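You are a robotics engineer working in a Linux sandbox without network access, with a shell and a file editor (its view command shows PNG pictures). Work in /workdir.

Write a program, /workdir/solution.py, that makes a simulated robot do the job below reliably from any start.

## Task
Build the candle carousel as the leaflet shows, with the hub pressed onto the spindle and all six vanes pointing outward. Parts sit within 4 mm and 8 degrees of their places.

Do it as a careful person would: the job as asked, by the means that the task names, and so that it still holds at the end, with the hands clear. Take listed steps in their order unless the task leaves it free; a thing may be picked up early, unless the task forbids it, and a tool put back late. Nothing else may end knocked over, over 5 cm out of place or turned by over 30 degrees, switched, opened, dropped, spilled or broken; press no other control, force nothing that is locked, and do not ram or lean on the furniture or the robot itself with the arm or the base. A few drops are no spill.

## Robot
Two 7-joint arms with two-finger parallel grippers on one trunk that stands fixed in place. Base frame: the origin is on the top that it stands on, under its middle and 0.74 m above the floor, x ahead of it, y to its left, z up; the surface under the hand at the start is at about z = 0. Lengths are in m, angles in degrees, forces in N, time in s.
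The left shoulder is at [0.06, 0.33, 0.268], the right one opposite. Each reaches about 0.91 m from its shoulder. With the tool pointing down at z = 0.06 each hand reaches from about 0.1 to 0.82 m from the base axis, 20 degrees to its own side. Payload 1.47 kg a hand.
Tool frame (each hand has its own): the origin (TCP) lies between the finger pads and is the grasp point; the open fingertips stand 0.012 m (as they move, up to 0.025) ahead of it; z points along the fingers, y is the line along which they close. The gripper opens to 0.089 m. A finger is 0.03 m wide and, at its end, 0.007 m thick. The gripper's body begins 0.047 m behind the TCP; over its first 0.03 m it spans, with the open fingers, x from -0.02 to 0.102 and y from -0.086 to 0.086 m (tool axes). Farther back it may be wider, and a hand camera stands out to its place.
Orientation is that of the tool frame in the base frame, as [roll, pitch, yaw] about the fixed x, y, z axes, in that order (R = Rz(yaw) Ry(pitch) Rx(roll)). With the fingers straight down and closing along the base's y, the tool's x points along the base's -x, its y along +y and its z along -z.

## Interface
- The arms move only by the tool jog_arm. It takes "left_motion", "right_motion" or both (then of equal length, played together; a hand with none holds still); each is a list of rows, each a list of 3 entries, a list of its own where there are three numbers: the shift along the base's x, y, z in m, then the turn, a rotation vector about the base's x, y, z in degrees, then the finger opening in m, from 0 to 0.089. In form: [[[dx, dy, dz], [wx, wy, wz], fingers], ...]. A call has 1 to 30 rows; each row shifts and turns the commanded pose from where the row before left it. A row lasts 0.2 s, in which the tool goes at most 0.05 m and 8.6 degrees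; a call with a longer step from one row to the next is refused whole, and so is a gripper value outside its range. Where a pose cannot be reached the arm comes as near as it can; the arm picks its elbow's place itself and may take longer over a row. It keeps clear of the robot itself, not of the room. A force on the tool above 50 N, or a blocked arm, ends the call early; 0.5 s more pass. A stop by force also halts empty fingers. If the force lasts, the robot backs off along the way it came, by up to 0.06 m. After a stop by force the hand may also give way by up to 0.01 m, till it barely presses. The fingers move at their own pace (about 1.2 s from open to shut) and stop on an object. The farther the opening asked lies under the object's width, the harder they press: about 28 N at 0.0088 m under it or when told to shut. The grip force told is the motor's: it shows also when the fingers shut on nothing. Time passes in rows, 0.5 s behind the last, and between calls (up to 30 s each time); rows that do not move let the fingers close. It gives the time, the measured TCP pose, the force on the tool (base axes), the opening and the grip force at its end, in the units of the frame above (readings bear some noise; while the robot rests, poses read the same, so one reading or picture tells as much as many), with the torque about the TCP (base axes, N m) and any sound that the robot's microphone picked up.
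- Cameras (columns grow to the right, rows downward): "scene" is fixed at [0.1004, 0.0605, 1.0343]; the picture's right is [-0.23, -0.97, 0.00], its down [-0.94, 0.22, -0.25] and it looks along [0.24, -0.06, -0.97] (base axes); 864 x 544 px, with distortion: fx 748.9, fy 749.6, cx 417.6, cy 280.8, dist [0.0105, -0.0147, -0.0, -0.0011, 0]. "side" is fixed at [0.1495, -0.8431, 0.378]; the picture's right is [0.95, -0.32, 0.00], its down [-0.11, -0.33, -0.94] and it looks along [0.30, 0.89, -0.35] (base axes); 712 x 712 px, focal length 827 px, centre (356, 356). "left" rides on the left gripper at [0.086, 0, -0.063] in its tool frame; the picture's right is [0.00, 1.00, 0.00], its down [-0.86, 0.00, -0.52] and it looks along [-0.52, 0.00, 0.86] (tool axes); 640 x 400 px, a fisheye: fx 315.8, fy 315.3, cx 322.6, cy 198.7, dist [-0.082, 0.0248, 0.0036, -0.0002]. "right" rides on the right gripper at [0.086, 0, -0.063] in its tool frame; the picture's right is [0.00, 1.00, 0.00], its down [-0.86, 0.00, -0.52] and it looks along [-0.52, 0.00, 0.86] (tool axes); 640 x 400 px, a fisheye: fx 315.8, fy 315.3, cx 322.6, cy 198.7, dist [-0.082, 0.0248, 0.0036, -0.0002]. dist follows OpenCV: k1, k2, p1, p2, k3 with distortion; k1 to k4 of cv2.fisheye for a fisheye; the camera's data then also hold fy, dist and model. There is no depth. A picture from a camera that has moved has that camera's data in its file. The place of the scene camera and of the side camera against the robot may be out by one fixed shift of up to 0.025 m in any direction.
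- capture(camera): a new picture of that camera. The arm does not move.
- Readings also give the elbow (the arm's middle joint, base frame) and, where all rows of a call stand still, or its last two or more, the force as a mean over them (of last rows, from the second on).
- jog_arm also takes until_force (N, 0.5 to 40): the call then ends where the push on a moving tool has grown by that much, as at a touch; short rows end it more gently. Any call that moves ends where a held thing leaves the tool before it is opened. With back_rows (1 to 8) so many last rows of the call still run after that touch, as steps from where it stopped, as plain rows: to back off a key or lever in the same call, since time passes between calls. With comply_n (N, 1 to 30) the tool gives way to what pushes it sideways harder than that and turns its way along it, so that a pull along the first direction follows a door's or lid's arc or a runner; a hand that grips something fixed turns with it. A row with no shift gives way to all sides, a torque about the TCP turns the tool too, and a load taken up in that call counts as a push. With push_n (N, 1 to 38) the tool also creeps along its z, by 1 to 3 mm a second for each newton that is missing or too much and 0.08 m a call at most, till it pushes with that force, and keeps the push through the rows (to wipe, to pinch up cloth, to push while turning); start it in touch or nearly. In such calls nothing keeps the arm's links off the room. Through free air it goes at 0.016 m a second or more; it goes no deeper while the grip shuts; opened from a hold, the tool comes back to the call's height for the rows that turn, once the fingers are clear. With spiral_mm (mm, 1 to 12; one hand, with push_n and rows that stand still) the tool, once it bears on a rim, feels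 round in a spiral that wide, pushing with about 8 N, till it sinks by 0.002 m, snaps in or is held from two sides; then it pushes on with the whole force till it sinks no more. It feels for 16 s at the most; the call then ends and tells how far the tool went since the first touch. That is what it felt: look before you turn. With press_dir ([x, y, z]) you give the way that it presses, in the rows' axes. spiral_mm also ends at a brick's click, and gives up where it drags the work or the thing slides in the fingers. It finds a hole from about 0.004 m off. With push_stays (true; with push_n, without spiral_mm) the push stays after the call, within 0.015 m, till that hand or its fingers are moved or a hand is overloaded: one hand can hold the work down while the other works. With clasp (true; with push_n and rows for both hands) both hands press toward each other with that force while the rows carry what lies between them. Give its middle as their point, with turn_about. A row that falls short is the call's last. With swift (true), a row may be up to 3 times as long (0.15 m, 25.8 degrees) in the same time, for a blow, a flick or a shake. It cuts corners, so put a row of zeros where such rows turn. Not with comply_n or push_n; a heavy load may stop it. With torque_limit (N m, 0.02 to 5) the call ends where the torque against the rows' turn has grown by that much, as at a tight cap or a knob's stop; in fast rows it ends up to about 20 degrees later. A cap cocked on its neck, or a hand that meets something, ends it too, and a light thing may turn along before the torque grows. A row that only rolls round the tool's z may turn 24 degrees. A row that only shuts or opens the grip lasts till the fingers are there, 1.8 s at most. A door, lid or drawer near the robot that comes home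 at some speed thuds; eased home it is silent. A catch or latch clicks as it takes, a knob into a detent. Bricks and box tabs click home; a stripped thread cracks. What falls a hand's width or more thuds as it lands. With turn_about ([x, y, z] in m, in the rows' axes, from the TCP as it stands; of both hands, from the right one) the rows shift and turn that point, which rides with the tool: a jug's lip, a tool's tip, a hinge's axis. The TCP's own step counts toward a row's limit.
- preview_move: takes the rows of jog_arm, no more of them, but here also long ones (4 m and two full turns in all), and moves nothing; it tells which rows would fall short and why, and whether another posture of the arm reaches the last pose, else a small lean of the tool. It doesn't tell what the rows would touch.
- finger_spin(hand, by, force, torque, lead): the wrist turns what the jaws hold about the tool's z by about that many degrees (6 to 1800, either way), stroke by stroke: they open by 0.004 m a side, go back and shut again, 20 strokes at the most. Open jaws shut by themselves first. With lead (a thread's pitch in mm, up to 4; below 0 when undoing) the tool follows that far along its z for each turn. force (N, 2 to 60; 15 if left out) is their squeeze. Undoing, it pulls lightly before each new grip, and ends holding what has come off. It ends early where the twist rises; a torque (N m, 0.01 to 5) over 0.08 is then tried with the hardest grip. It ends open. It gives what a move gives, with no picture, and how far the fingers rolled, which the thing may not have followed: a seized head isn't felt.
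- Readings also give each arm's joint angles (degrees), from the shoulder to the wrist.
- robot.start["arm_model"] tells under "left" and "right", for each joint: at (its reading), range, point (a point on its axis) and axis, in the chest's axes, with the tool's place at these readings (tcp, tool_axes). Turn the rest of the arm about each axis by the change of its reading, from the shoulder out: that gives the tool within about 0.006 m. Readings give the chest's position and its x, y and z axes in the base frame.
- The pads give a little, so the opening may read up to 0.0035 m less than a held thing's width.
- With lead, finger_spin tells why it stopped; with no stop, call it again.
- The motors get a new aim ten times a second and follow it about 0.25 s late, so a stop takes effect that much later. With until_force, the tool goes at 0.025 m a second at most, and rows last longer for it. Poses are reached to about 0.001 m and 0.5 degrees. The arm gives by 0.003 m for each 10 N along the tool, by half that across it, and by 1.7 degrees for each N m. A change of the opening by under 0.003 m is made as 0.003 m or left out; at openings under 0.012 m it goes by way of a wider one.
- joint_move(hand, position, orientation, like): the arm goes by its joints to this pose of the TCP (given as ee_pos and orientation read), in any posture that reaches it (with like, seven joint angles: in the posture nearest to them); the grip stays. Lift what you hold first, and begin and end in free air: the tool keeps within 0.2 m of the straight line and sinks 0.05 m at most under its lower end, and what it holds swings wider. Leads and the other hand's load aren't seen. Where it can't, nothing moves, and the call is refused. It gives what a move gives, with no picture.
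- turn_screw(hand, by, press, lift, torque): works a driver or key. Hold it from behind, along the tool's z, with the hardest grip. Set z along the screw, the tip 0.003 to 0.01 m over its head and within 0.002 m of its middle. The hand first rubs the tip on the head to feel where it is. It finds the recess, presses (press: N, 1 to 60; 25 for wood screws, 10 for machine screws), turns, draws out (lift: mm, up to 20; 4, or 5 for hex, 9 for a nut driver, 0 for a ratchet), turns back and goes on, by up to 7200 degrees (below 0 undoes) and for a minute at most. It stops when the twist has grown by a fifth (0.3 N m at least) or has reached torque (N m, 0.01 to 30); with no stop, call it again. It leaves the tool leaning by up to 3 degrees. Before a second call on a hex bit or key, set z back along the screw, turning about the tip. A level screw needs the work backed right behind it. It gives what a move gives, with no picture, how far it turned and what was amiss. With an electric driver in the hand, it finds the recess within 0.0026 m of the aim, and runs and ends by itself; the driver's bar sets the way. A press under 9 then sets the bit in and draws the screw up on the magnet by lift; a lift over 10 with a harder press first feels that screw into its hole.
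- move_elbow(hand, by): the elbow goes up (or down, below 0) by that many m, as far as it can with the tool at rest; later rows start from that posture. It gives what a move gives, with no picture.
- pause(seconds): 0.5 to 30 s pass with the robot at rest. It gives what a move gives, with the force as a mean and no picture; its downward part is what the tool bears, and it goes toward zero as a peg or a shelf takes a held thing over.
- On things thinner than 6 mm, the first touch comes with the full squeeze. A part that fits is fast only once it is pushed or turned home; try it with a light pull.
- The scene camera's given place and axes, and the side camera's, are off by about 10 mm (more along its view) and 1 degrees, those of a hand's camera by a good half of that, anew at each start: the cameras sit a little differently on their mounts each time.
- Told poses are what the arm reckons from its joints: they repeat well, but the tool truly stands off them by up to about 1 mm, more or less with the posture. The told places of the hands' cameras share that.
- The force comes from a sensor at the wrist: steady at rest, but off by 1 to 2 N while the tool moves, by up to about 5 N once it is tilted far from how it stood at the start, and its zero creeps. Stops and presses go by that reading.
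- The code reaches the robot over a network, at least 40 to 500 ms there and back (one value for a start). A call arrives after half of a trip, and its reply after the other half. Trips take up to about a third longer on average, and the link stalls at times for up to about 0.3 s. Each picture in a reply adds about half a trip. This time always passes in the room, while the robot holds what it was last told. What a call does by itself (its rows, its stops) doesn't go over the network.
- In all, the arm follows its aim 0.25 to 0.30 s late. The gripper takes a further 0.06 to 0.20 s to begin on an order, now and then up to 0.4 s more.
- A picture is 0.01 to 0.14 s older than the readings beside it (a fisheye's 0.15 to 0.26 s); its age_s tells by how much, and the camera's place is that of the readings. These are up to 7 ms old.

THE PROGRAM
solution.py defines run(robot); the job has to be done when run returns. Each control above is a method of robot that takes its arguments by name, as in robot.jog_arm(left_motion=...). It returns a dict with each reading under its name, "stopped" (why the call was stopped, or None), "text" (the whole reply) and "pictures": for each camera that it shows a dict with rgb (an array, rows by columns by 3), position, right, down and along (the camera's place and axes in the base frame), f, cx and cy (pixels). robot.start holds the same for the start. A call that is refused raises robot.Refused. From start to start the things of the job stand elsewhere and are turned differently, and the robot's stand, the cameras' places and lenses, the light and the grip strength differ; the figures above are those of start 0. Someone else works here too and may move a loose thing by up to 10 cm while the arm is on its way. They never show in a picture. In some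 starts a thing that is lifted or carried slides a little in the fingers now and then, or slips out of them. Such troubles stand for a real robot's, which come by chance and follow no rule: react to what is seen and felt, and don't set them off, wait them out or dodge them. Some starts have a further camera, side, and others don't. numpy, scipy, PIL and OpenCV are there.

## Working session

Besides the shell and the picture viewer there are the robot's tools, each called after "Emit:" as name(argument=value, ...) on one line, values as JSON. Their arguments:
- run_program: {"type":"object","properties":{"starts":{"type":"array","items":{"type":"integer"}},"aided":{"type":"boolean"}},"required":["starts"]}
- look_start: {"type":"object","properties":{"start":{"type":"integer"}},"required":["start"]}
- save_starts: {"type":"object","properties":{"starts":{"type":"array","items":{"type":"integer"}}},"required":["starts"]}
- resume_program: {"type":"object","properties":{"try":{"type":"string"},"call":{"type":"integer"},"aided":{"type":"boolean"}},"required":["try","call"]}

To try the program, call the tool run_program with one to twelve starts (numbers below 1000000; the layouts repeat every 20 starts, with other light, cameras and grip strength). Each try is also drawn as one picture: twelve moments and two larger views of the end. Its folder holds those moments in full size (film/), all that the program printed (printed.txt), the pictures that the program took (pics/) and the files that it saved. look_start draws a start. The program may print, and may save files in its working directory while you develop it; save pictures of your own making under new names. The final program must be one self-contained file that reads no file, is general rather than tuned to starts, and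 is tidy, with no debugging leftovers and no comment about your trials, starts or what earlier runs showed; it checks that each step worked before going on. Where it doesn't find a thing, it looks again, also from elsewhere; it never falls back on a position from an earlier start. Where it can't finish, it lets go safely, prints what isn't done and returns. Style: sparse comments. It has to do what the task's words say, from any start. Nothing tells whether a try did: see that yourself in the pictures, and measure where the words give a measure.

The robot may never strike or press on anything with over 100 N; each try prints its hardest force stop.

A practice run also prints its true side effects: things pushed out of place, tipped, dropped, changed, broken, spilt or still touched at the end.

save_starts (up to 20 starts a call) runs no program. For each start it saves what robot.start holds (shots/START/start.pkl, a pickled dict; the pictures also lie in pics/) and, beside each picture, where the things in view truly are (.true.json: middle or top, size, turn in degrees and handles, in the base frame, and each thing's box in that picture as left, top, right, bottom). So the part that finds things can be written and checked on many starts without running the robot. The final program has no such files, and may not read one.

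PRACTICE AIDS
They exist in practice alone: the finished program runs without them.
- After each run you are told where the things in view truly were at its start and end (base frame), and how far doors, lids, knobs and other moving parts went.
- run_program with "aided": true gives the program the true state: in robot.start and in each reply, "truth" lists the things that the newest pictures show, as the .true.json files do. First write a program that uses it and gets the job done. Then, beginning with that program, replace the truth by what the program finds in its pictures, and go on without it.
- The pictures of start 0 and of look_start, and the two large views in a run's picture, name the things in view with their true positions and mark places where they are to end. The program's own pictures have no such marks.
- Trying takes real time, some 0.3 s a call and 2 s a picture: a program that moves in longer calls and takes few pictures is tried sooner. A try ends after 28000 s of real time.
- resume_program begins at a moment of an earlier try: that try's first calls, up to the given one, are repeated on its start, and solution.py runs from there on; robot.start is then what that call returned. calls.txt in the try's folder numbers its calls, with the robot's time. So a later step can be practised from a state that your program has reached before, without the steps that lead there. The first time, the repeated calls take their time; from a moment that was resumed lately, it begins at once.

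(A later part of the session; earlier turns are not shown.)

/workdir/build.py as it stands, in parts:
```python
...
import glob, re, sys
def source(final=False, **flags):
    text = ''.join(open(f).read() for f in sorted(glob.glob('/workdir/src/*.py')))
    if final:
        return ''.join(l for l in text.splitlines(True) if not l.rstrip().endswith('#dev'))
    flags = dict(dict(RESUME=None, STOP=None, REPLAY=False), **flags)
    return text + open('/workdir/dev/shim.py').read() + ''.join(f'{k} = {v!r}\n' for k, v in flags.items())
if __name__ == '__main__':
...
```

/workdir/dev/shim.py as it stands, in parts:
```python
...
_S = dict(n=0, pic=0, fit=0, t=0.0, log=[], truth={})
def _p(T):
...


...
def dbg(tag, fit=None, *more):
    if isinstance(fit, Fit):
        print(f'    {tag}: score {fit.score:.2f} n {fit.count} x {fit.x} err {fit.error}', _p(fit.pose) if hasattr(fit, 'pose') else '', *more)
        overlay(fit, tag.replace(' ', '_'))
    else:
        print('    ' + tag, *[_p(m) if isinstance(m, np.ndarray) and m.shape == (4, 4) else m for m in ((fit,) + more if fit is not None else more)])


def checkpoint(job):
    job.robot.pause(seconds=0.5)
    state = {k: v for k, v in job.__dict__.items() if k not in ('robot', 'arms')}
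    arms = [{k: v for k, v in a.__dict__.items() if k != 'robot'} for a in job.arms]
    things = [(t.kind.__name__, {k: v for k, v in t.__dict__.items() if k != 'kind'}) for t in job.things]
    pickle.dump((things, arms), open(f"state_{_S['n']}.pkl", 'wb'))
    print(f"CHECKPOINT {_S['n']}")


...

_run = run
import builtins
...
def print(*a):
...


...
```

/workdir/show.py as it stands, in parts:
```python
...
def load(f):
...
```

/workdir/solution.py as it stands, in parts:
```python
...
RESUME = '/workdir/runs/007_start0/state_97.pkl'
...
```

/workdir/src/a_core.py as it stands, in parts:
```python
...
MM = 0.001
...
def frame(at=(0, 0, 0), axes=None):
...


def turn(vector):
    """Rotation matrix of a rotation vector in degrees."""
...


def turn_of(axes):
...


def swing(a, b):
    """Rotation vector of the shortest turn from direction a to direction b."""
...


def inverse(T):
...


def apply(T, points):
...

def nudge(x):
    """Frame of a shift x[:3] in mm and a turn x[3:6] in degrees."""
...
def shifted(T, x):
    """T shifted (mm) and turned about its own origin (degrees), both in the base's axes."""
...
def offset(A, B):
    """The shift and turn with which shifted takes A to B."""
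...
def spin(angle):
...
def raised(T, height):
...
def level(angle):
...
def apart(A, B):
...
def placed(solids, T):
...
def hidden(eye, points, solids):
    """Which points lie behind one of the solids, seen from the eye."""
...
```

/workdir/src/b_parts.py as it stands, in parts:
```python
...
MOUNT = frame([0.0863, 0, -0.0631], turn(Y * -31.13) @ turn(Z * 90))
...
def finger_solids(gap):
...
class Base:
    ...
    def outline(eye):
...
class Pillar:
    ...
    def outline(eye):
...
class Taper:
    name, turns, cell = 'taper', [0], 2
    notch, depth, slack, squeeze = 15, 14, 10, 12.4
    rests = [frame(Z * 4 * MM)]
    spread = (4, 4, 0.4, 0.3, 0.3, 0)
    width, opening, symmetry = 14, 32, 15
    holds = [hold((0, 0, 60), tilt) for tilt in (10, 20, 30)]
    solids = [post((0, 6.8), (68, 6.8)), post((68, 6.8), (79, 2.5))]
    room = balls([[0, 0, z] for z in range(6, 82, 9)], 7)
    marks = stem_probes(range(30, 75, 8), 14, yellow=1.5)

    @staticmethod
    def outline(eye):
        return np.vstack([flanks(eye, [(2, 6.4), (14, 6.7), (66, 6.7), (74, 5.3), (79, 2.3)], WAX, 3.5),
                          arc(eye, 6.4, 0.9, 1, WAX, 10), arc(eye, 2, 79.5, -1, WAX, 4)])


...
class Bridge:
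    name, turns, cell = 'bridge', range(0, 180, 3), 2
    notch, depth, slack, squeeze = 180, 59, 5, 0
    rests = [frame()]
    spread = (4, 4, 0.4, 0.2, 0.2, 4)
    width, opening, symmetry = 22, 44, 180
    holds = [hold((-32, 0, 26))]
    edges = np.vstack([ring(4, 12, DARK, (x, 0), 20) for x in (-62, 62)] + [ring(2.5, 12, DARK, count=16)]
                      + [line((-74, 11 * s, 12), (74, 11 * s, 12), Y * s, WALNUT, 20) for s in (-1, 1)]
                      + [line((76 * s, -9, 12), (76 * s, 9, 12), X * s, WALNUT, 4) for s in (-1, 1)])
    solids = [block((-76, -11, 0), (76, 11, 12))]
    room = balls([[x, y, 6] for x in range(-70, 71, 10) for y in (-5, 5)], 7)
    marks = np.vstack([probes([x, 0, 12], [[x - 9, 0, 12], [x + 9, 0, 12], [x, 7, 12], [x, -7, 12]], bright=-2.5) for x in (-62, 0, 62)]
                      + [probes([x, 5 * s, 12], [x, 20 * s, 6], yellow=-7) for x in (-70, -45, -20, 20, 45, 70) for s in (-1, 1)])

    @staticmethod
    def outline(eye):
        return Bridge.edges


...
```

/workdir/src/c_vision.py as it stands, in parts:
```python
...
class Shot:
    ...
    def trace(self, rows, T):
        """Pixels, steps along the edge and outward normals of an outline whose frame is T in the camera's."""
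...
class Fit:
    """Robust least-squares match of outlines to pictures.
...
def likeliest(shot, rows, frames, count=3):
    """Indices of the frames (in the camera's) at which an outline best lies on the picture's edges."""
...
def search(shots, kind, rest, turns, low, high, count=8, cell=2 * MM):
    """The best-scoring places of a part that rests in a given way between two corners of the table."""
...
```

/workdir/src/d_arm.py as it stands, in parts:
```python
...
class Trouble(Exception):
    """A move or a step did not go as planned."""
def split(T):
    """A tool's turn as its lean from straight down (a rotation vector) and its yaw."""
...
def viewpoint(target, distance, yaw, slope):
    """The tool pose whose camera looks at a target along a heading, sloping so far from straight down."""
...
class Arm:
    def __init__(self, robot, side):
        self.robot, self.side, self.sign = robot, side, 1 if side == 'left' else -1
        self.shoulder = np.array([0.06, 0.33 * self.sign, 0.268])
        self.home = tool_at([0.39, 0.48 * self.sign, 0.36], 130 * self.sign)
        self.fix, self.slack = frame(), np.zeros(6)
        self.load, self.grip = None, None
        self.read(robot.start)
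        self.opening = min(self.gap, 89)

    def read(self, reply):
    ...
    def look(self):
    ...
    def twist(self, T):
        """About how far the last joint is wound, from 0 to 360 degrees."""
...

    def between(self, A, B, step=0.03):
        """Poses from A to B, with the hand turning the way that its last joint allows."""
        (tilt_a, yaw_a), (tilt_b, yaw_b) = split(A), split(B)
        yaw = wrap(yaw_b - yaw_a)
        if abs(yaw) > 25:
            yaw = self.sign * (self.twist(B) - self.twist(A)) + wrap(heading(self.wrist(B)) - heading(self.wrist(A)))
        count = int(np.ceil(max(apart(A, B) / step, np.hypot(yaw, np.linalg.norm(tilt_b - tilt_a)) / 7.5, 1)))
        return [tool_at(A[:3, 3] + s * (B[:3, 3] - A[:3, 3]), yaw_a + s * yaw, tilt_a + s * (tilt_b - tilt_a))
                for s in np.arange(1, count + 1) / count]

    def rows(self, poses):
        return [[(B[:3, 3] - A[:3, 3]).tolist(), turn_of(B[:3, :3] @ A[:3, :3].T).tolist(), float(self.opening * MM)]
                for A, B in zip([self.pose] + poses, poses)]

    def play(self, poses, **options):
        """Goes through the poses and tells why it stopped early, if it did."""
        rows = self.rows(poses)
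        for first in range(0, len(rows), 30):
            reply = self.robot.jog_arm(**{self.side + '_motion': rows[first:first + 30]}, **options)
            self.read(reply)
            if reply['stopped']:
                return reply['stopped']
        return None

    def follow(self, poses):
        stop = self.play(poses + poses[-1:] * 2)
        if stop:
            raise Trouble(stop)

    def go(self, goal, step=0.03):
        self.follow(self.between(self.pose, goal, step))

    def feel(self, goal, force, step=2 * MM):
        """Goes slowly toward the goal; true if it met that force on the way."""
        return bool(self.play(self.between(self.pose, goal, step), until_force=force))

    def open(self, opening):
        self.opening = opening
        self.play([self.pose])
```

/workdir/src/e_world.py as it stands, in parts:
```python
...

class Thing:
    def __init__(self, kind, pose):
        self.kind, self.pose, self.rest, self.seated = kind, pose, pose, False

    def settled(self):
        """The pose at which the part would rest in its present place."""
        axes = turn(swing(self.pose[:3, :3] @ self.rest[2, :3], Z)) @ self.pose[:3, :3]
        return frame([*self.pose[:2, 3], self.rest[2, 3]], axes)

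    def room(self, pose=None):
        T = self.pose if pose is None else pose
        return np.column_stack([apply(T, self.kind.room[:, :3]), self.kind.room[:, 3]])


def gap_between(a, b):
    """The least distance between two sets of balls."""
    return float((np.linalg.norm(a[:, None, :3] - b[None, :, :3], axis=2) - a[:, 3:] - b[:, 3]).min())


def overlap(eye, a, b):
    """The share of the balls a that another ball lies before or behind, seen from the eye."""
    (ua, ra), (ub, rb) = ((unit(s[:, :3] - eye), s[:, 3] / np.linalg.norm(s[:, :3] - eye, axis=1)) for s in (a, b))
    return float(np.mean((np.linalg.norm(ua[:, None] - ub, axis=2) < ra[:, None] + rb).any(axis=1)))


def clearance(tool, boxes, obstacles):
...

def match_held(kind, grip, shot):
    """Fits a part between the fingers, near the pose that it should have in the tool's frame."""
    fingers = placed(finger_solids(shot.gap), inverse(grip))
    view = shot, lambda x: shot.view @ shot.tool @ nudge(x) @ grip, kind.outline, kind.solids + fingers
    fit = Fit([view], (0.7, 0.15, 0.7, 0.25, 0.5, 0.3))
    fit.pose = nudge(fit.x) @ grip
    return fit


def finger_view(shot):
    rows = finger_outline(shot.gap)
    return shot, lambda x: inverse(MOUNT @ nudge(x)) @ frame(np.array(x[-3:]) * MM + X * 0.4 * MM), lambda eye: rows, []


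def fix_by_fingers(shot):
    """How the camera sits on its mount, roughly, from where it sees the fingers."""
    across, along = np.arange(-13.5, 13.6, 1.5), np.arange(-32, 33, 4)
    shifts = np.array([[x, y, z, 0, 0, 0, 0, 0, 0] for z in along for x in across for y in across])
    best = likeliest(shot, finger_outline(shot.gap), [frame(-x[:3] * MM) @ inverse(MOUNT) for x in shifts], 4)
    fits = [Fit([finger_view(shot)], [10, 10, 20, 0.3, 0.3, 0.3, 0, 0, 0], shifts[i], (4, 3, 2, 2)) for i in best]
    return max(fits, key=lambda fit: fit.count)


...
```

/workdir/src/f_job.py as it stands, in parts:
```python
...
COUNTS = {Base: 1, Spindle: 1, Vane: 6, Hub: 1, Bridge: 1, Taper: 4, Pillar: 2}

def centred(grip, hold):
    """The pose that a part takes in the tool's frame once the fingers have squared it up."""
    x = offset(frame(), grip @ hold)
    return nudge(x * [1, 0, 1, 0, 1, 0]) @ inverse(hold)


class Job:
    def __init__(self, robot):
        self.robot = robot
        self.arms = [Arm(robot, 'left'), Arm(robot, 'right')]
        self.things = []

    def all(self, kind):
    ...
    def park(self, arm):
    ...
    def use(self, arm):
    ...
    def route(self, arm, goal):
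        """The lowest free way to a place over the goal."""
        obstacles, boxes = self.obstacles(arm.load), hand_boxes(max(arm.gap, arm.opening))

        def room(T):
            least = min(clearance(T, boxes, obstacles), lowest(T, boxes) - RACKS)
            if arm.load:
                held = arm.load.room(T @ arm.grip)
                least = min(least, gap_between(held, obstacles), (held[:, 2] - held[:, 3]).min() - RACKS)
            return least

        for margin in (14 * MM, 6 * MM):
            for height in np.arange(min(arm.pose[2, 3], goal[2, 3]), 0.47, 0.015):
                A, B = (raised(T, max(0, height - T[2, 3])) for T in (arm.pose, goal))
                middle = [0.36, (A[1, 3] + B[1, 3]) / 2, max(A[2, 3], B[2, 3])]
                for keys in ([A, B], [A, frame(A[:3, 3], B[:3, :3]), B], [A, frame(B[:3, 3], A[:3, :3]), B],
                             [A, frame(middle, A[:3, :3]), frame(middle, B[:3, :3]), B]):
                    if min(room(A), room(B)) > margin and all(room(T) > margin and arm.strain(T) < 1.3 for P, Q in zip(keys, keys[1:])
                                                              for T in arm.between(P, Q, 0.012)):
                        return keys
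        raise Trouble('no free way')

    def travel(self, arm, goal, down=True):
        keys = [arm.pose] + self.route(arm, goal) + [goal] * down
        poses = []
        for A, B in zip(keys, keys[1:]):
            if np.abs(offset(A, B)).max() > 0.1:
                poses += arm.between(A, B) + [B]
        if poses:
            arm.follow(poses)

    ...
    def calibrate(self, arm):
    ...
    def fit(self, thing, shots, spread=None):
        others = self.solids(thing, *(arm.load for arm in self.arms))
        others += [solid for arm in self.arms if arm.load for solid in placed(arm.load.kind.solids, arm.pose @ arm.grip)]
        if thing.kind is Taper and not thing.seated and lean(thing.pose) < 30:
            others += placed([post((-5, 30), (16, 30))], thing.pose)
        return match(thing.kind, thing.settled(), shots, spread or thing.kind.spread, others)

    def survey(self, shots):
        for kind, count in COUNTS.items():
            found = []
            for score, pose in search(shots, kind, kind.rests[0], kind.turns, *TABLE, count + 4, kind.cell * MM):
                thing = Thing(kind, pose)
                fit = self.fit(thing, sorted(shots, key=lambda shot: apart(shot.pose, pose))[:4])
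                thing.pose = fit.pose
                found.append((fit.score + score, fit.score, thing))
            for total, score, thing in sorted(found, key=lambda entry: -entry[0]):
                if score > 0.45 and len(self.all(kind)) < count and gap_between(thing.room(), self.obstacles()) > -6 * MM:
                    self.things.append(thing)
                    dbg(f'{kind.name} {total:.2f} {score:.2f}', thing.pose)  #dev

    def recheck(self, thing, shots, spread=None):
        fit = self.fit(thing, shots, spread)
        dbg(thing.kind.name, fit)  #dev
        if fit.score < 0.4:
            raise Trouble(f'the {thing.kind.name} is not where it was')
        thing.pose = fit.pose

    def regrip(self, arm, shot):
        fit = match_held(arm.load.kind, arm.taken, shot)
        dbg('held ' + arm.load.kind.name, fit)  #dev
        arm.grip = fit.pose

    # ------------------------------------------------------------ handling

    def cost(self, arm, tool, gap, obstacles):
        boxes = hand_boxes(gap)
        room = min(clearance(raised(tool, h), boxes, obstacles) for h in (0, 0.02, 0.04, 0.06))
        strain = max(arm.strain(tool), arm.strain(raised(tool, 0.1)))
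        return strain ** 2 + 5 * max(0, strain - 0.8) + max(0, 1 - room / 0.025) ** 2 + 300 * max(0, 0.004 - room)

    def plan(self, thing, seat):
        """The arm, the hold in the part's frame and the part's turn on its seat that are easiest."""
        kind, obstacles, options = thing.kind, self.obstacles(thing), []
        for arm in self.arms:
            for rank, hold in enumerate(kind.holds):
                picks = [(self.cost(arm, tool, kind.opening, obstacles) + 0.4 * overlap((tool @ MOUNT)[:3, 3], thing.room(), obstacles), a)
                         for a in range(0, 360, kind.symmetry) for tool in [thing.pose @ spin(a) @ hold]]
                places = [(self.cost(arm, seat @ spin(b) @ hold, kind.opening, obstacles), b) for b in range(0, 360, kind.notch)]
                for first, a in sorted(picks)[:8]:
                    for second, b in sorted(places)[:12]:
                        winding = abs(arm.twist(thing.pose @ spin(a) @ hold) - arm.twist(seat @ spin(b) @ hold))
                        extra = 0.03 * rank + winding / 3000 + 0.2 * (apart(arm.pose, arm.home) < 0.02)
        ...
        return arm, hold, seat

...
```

```bash
cd /workdir && python3 - <<'EOF'
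import pickle
L=pickle.load(open('/workdir/runs/007_start0/log.pkl','rb'))
for n in (100,110,121): print(n,[ (t['centre'],t['size'],t['tilt']) for t in L[n][2].get('truth',[]) if 'taper' in t['name']][0], L[n][2]['truth'][3].keys())
s=open('src/d_arm.py').read()
s=s.replace("        self.read(robot.start)\n        self.opening = min(self.gap, 89)","        self.read(robot.start)\n        self.opening, self.aim = min(self.gap, 89), self.reading")
a=s.index("    def rows(self, poses):")
s=s[:a]+'''    def play(self, poses, **options):
        """Goes through the poses; true if a force that was asked for ended the move."""
        goals = [shifted(T, -self.slack) for T in poses]
        rows = [[(B[:3, 3] - A[:3, 3]).tolist(), turn_of(B[:3, :3] @ A[:3, :3].T).tolist(), float(self.opening * MM)]
                for A, B in zip([self.aim] + goals, goals)]
        for first in range(0, len(rows), 30):
            reply = self.robot.jog_arm(**{self.side + '_motion': rows[first:first + 30]}, **options)
            self.read(reply)
            if reply['stopped']:
                self.aim = self.reading
                if 'as much as was asked' in reply['stopped']:
                    return True
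                raise Trouble(reply['stopped'])
        # The arm rests a little off its aim each time, so only part of a small miss is corrected.
        miss = offset(goals[-1], self.reading)
        share = 0 if options or np.linalg.norm(self.force) > 2.5 else 0.4 if np.abs(miss).max() < 1.8 else 1
        self.aim = shifted(goals[-1], share * miss)
        return False

    @property
    def aimed(self):
        return shifted(self.aim, self.slack)

    def go(self, goal, step=0.04):
        self.play(self.between(self.aimed, goal, step) + [goal])

    def feel(self, goal, force, step=1.5 * MM):
        return self.play(self.between(self.aimed, goal, step), until_force=force)

    def open(self, opening):
        self.opening = opening
        self.play([self.aimed])
'''
s=s.replace("def between(self, A, B, step=0.03)","def between(self, A, B, step=0.04)").replace("/ 7.5, 1)))","/ 8, 1)))")
open('src/d_arm.py','w').write(s)

s=open('src/e_world.py').read()
a=s.index("class Thing:"); b=s.index("def gap_between")
s=s[:a]+'''class Thing:
    """A part, at a pose in the frame of the part that carries it or else in the base frame."""

    def __init__(self, kind, pose):
        self.kind, self.local, self.rest, self.support = kind, pose, pose, None

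    @property
    def pose(self):
        return self.support.pose @ self.local if self.support else self.local

    def put(self, pose):
        self.local = inverse(self.support.pose) @ pose if self.support else pose

    def settled(self):
        """The pose at which the part would rest in its present place."""
        axes = turn(swing(self.local[:3, :3] @ self.rest[2, :3], Z)) @ self.local[:3, :3]
        local = frame([*self.local[:2, 3], self.rest[2, 3]], axes)
        return self.support.pose @ local if self.support else local

    def room(self, pose=None):
        T = self.pose if pose is None else pose
        return np.column_stack([apply(T, self.kind.room[:, :3]), self.kind.room[:, 3]])


'''+s[b:]
a=s.index("def match_held"); b=s.index("def finger_view")
s=s[:a]+'''def match_held(kind, grip, shot):
    """Fits a part between the fingers, at the pose that it had in the tool's frame or where it may have slid."""
    view = shot.view @ shot.tool

    def attempt(x, spread):
        start = nudge(x) @ grip
        fingers = placed(finger_solids(shot.gap), inverse(start))
        fit = Fit([(shot, lambda x: view @ nudge(x) @ grip, kind.outline, kind.solids + fingers)], spread, x)
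        fit.pose = nudge(fit.x) @ grip
        return fit

    firm = attempt(np.zeros(6), (0.6, 0.15, 0.6, 0.25, 0.4, 0.3))
    eye = inverse(view @ grip)[:3, 3]
    rows = kind.outline(eye)
    rows = rows[~hidden(eye, rows[:, :3], kind.solids + placed(finger_solids(shot.gap), inverse(grip)))]
    slides = np.array([[x, 0, z, 0, pitch, 0] for x in (-8, -4, 0, 4, 8) for z in range(-16, 21, 2) for pitch in range(-12, 13, 2)], float)
    best = likeliest(shot, rows, [view @ nudge(x) @ grip for x in slides], 3)
    loose = max((attempt(x, (3, 0.15, 8, 0.25, 5, 0.3)) for x in [firm.x, *slides[best]]), key=lambda fit: fit.count)
    return firm, loose


'''+s[b:]
open('src/e_world.py','w').write(s)

s=open('src/b_parts.py').read()
s=s.replace("15, 14, 10, 12.4","15, 18, 2, 11.5").replace("180, 59, 5, 0","180, 60, 5, 0")
open('src/b_parts.py','w').write(s)

s=open('src/f_job.py').read()
s=s.replace('''def centred(''','''class Missing(Trouble):
    def __init__(self, thing):
        super().__init__(f'the {thing.kind.name} is not where it was')
        self.thing = thing


class Seat:
    def __init__(self, kind, support, at, yaw=0):
        self.kind, self.support, self.place, self.thing = kind, support, frame(np.array(at) * MM) @ spin(yaw), None


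def centred(''')
s=s.replace("        self.things = []\n","        self.things, self.seats = [], []\n")
s=s.replace("""        keys = [arm.pose] + self.route""","""        keys = [arm.aimed] + self.route""").replace("for T in (arm.pose, goal))","for T in (arm.aimed, goal))")
s=s.replace("            arm.follow(poses)","            arm.play(poses)")
s=s.replace("not thing.seated and","not thing.support and")
s=s.replace("                thing.pose = fit.pose\n                found","                thing.put(fit.pose)\n                found")
a=s.index("    def recheck(self")
b=s.index("    # ------------------------------------------------------------ handling")
s=s[:a]+'''    def views(self, arm, target, distance, slope, count):
        """Pictures of a place from several sides."""
        poses = [viewpoint(target, distance, yaw, slope) for yaw in range(0, 360, 15)]
        costs = np.array([self.cost(arm, T, arm.opening, self.obstacles()) for T in poses])
        chosen = []
        for _ in range(count):
            best = int(np.argmin(costs))
            chosen.append(poses[best])
            costs += 2 * np.cos(np.radians(15 * (np.arange(24) - best))) ** 2
        shots = []
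        for T in sorted(chosen, key=lambda T: abs(arm.twist(T) - arm.twist(arm.pose))):
            self.travel(arm, T)
            shots.append(arm.look())
        return shots

    def recheck(self, thing, shots, spread=None):
        fit = self.fit(thing, shots, spread)
        dbg(thing.kind.name, fit, true_error(thing.kind, fit.pose))  #dev
        if fit.score < 0.4:
            raise Missing(thing)
        thing.put(fit.pose)

    def regrip(self, arm, shot):
        firm, loose = match_held(arm.load.kind, arm.taken, shot)
        dbg('held ' + arm.load.kind.name, firm, true_error(arm.load.kind, shot.tool @ firm.pose))  #dev
        dbg('slid ' + arm.load.kind.name, loose, true_error(arm.load.kind, shot.tool @ loose.pose))  #dev
        if loose.count > 1.15 * firm.count + 2:
            arm.grip = arm.taken = loose.pose
        else:
            arm.grip = firm.pose

    def seek(self, thing):
        """Finds a part again around the place where it last was."""
        kind, near = thing.kind, thing.pose[:3, 3] * [1, 1, 0]
        arm = min(self.arms, key=lambda arm: np.linalg.norm(arm.shoulder - near) + 0.3 * (apart(arm.pose, arm.home) < 0.02))
        self.use(arm)
        arm.opening = 89
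        shots = self.views(arm, np.clip(near, (0.24, -0.3, 0), (0.42, 0.3, 0)), 0.36, 20, 2)
        found = []
        for rest in kind.rests:
            for score, pose in search(shots, kind, rest, kind.turns, near[:2] - 0.15, near[:2] + 0.15, COUNTS[kind] + 3, kind.cell * MM):
                thing.local = thing.rest = pose
                fit = self.fit(thing, shots)
                if fit.score > 0.5 and gap_between(thing.room(fit.pose), self.obstacles(thing)) > -6 * MM:
                    found.append((fit.score + score, fit.pose, rest))
        _, thing.local, thing.rest = max(found, key=lambda entry: entry[0])
        dbg('found', thing.pose, true_error(kind, thing.pose))  #dev

'''+s[b:]
a=s.index("    def plan(self")
s=s[:a]+'''    def options(self, thing, seat):
        """Ways to bring a part to a seat: cost, arm, hold in the part's frame, the part's turn on the seat."""
        kind, obstacles, place = thing.kind, self.obstacles(thing), seat.support.pose @ seat.place
        for arm in self.arms:
            for rank, hold in enumerate(kind.holds):
                picks = [(self.cost(arm, tool, kind.opening, obstacles) + 0.4 * overlap((tool @ MOUNT)[:3, 3], thing.room(), obstacles), arm.twist(tool), a)
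                         for a in range(0, 360, kind.symmetry) for tool in [thing.pose @ spin(a) @ hold]]
                places = [(self.cost(arm, tool, kind.opening, obstacles), arm.twist(tool), b)
                          for b in range(0, 360, kind.notch) for tool in [place @ spin(b) @ hold]]
                cost, a, b = min((first + second + abs(before - after) / 1500, a, b) for first, before, a in picks for second, after, b in places)
                yield cost + 0.03 * rank + 0.15 * (apart(arm.pose, arm.home) < 0.02), thing, arm, spin(a) @ hold, spin(b - a)

    def take(self, arm, thing, hold):
        kind = thing.kind
        arm.opening = kind.opening
        self.travel(arm, raised(thing.pose @ hold, 0.055))
        self.recheck(thing, [arm.look()])
        arm.go(raised(thing.pose @ hold, 0.04))
        if arm.feel(thing.pose @ hold, 8, 5 * MM):
            raise Trouble('the fingers met something')
        self.recheck(thing, [arm.look()])
        if apart(arm.pose, thing.pose @ hold) > 1.5 * MM:
            arm.go(thing.pose @ hold)
        arm.open(kind.squeeze)
        if not -4 < arm.gap - kind.width < 1.5:
            raise Trouble('the fingers missed it')
        arm.load = thing
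        arm.grip = arm.taken = centred(inverse(arm.pose) @ thing.pose, hold)
        arm.go(raised(arm.aimed, 0.03), 0.01)

    def insert(self, arm, goal, depth):
        for height in (6, 2):
            arm.go(raised(goal, (depth + height) * MM))
        arm.feel(raised(goal, -arm.load.kind.slack * MM), 4 if arm.load.kind is Taper else 10)
        dbg('inserted', offset(goal, arm.pose), arm.force, true_error(arm.load.kind, arm.pose @ arm.grip))  #dev
        if arm.pose[2, 3] - goal[2, 3] > 2 * MM:
            raise Trouble('it did not go in')

    def release(self, arm):
        thing, arm.load = arm.load, None
        thing.put(arm.pose @ arm.grip)
        arm.open(thing.kind.opening)
        arm.go(raised(arm.aimed, 0.055), 0.015)

    def mount(self, seat):
        """Takes a part and puts it on its seat."""
        kind, support = seat.kind, seat.support
        free = [thing for thing in self.all(kind) if not thing.support]
        cost, thing, arm, hold, turned = min((option for thing in free for option in self.options(thing, seat)), key=lambda option: option[0])
        dbg(f'plan {kind.name} {arm.side} cost {cost:.2f}', thing.pose @ hold, support.pose @ seat.place @ turned @ hold)  #dev
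        self.use(arm)
        if kind in (Bridge, Hub):
            self.inspect(arm)
        self.take(arm, thing, hold)

        def goal():
            return support.pose @ seat.place @ turned @ inverse(arm.grip)

        hover = (kind.depth + 18) * MM
        self.travel(arm, raised(goal(), hover), down=False)
        for _ in range(3):
            shot = arm.look()
            self.regrip(arm, shot)
            self.recheck(support, [shot], (0.15, 0.15, 0.1, 0.02, 0.02, 0.1) if kind in (Bridge, Hub) else (3, 3, 1, 0.7, 0.7, 8) if kind is Vane else None)
            over = raised(goal(), arm.pose[2, 3] - goal()[2, 3])
            if apart(arm.pose, over) < 5 * MM and apart(over, goal()) < hover + 0.04:
                break
            arm.play(arm.between(arm.aimed, over) + [over] + arm.between(over, raised(goal(), hover), 0.02))
        if kind is Bridge:
            self.thread(arm, goal())
        elif kind is Hub:
            self.probe(arm, frame(self.sway()) @ goal())
        else:
            self.insert(arm, goal(), kind.depth)
        self.release(arm)
        pose = thing.pose
        thing.support, thing.rest, seat.thing = support, seat.place, thing
        thing.put(pose)
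        if kind is Hub:
            thing.rest = thing.local
        self.recheck(thing, [arm.look()], (1, 1, 2, 1, 1, 3))
        dbg('result', offset(support.pose @ seat.place @ turned, thing.pose))  #dev
        if kind not in (Hub, Spindle):
            thing.local = seat.place @ turned
        checkpoint(self)  #dev

    def inspect(self, arm):
        base = self.all(Base)[0]
        arm.opening = 70
        shots = self.views(arm, apply(base.pose, Z * 0.19), 0.18, 42, 2)
        self.recheck(base, shots)
        for seat in self.seats:
            if seat.kind in (Pillar, Spindle):
                seat.thing.local = seat.place
                self.recheck(seat.thing, shots, (0.3, 0.3, 0.4, 2, 2, 0))

    def sway(self):
        """How far the spindle's top stands off the base's axis."""
        return (apply(self.all(Spindle)[0].pose, Z * 0.22) - apply(self.all(Base)[0].pose, Z * 0.226)) * [1, 1, 0]

    def thread(self, arm, goal):
        over = frame(self.sway()) @ goal
        for height in (6, 2):
            arm.go(raised(over, (60 + height) * MM))
        if arm.feel(raised(over, 45 * MM), 4):
            raise Trouble('the spindle missed the hole')
        self.insert(arm, goal, 18)

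    def probe(self, arm, goal):
        for height in (6, 2):
            arm.go(raised(goal, (14 + height) * MM))
        for force in (4, 6, 6, 6, 6, 6):
            arm.feel(raised(goal, -14 * MM), force)
            dbg('probe', offset(goal, arm.pose), arm.force, arm.pose @ arm.grip, true_error(Hub, arm.pose @ arm.grip))
        self.regrip(arm, arm.look())

    def prepare(self):
        left, right = self.arms
        for arm in self.arms:
            arm.go(raised(arm.pose, 0.36 - arm.pose[2, 3]))
        left.go(left.home)
        shots = self.calibrate(right)
        right.go(right.home)
        self.survey(shots + self.calibrate(left))

    def build(self):
        base, hub = self.all(Base)[0], self.all(Hub)[0]
        self.seats = ([Seat(Pillar, base, (x, 0, 7)) for x in (-62, 62)] + [Seat(Spindle, base, (0, 0, 6)), Seat(Bridge, base, (0, 0, 166))]
                      + [Seat(Taper, base, (*cup, 22)) for cup in Base.cups] + [Seat(Hub, base, (0, 0, 212))]
                      + [Seat(Vane, hub, level(a) * 19 + Z * 24, a) for a in (0, 180, 60, 240, 120, 300)])
        reseat(self)  #dev
        for seat in self.seats:
            for _ in range(3):
                if not seat.thing:
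                    try:
                        self.mount(seat)
                    except Missing as trouble:
                        print(trouble)
                        if any(arm.load for arm in self.arms) or trouble.thing.support:
                            raise
                        self.seek(trouble.thing)


def run(robot):
    job = Job(robot)
    if RESUME:  #dev
        restore(job, RESUME)  #dev
    else:  #dev
        job.prepare()
        checkpoint(job)  #dev
    job.build()
    for arm in job.arms:
        job.park(arm)
'''
open('src/f_job.py','w').write(s)

s=open('dev/shim.py').read()
a=s.index("def checkpoint(job):"); b=s.index("_run = run")
s=s[:a]+'''NAMES = dict(base='carousel base', pillar='pillar', taper='beeswax taper', spindle='tree spindle', bridge='top bridge', hub='vane hub', vane='vane')
MIDDLE = dict(base=(0, 0, 20), pillar=(0, 0, 88.5), taper=(0, 0, 40), spindle=(0, 0, 110), bridge=(0, 0, 6), hub=(0, 0, 20.5), vane=(45.5, 0, -0.5))


def true_error(kind, pose):
    if not _S.get('last_truth'):
        return ''
    c = apply(pose, np.array(MIDDLE[kind.name]) * MM)
    t = min((t for t in _S['last_truth'] if t['name'] == NAMES[kind.name]), key=lambda t: np.linalg.norm(c - t['centre']))
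    return f"TRUE{np.round((c - t['centre']) / MM, 1)} yaw {t['yaw']} tilt {t['tilt']}"


def checkpoint(job):
    job.robot.pause(seconds=0.5)
    arms = [{k: v for k, v in a.__dict__.items() if k not in ('robot', 'load')} for a in job.arms]
    things = [(t.kind.__name__, dict(t.__dict__, kind=None, support=job.things.index(t.support) if t.support else None)) for t in job.things]
    pickle.dump((things, arms), open(f"state_{_S['n']}.pkl", 'wb'))
    print(f"CHECKPOINT {_S['n']}")


def restore(job, path):
    things, arms = pickle.load(open(path, 'rb'))
    for name, d in things:
        job.things.append(Thing(globals()[name], frame()))
    for t, (name, d) in zip(job.things, things):
        if 'local' in d:
            t.local, t.rest, t.support = d['local'], d['rest'], None if d['support'] is None else job.things[d['support']]
        else:
            t.support = job.things[0] if d['seated'] else None
            t.put(d['pose']); t.rest = frame(t.local[:3, 3]) if t.support else t.kind.rests[0]
    for a, d in zip(job.arms, arms):
        a.__dict__.update({k: v for k, v in d.items() if k != 'home'})
    _S['n'] = int(path.split('_')[-1][:-4])


def reseat(job):
    for t in job.things:
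        if t.support:
            seat = min((s for s in job.seats if s.kind is t.kind), key=lambda s: apart(s.place, t.local))
            seat.thing = t
            if t.kind is not Hub:
                t.rest = seat.place


'''+s[b:]
s=s.replace("print(f'    {tag}: score {fit.score:.2f} n {fit.count} x {fit.x} err {fit.error}', _p(fit.pose) if hasattr(fit, 'pose') else '', *more)","print(f'    {tag}: score {fit.score:.2f} n {fit.count} x {fit.x}', _p(fit.pose) if hasattr(fit, 'pose') and not tag.startswith(('held', 'slid')) else '', *more)")
open('dev/shim.py','w').write(s)
EOF
cat > tr.sh <<'EOF'
#!/bin/bash
# tr.sh run [pattern]: compact trace
grep -v capture /workdir/runs/$1/trace.txt | sed -E 's/ q\[[^]]*\]//; s/ +/ /g; s/until_force/uf/; s/stopped in row ([0-9]+) \([a-z]+ hand\): the force on the tool changed.*/FELT row \1/; s/\[ /[/g' | grep -E "${2:-.}" | cut -c1-${W:-200}
EOF
chmod +x tr.sh; python3 build.py RESUME=/workdir/runs/008_start0/state_217.pkl; tail -5 runs/008_start0/calls.txt
```

```text
100 ([0.44, 0.28, 0.044], [0.014, 0.014, 0.08], 0) dict_keys(['name', 'centre', 'size', 'yaw', 'tilt', 'foot_top_z'])
110 ([0.332, 0.037, 0.134], [0.014, 0.014, 0.08], 4) dict_keys(['name', 'centre', 'size', 'yaw', 'tilt', 'foot_top_z'])
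121 ([0.373, 0.052, 0.037], [0.014, 0.014, 0.08], 107) dict_keys(['name', 'centre', 'size', 'yaw', 'tilt', 'foot_top_z'])
1275 lines
216 492.4 s capture
217 494.1 s pause
218 501.3 s jog_arm
219 505.2 s jog_arm
220 505.7 s capture
```

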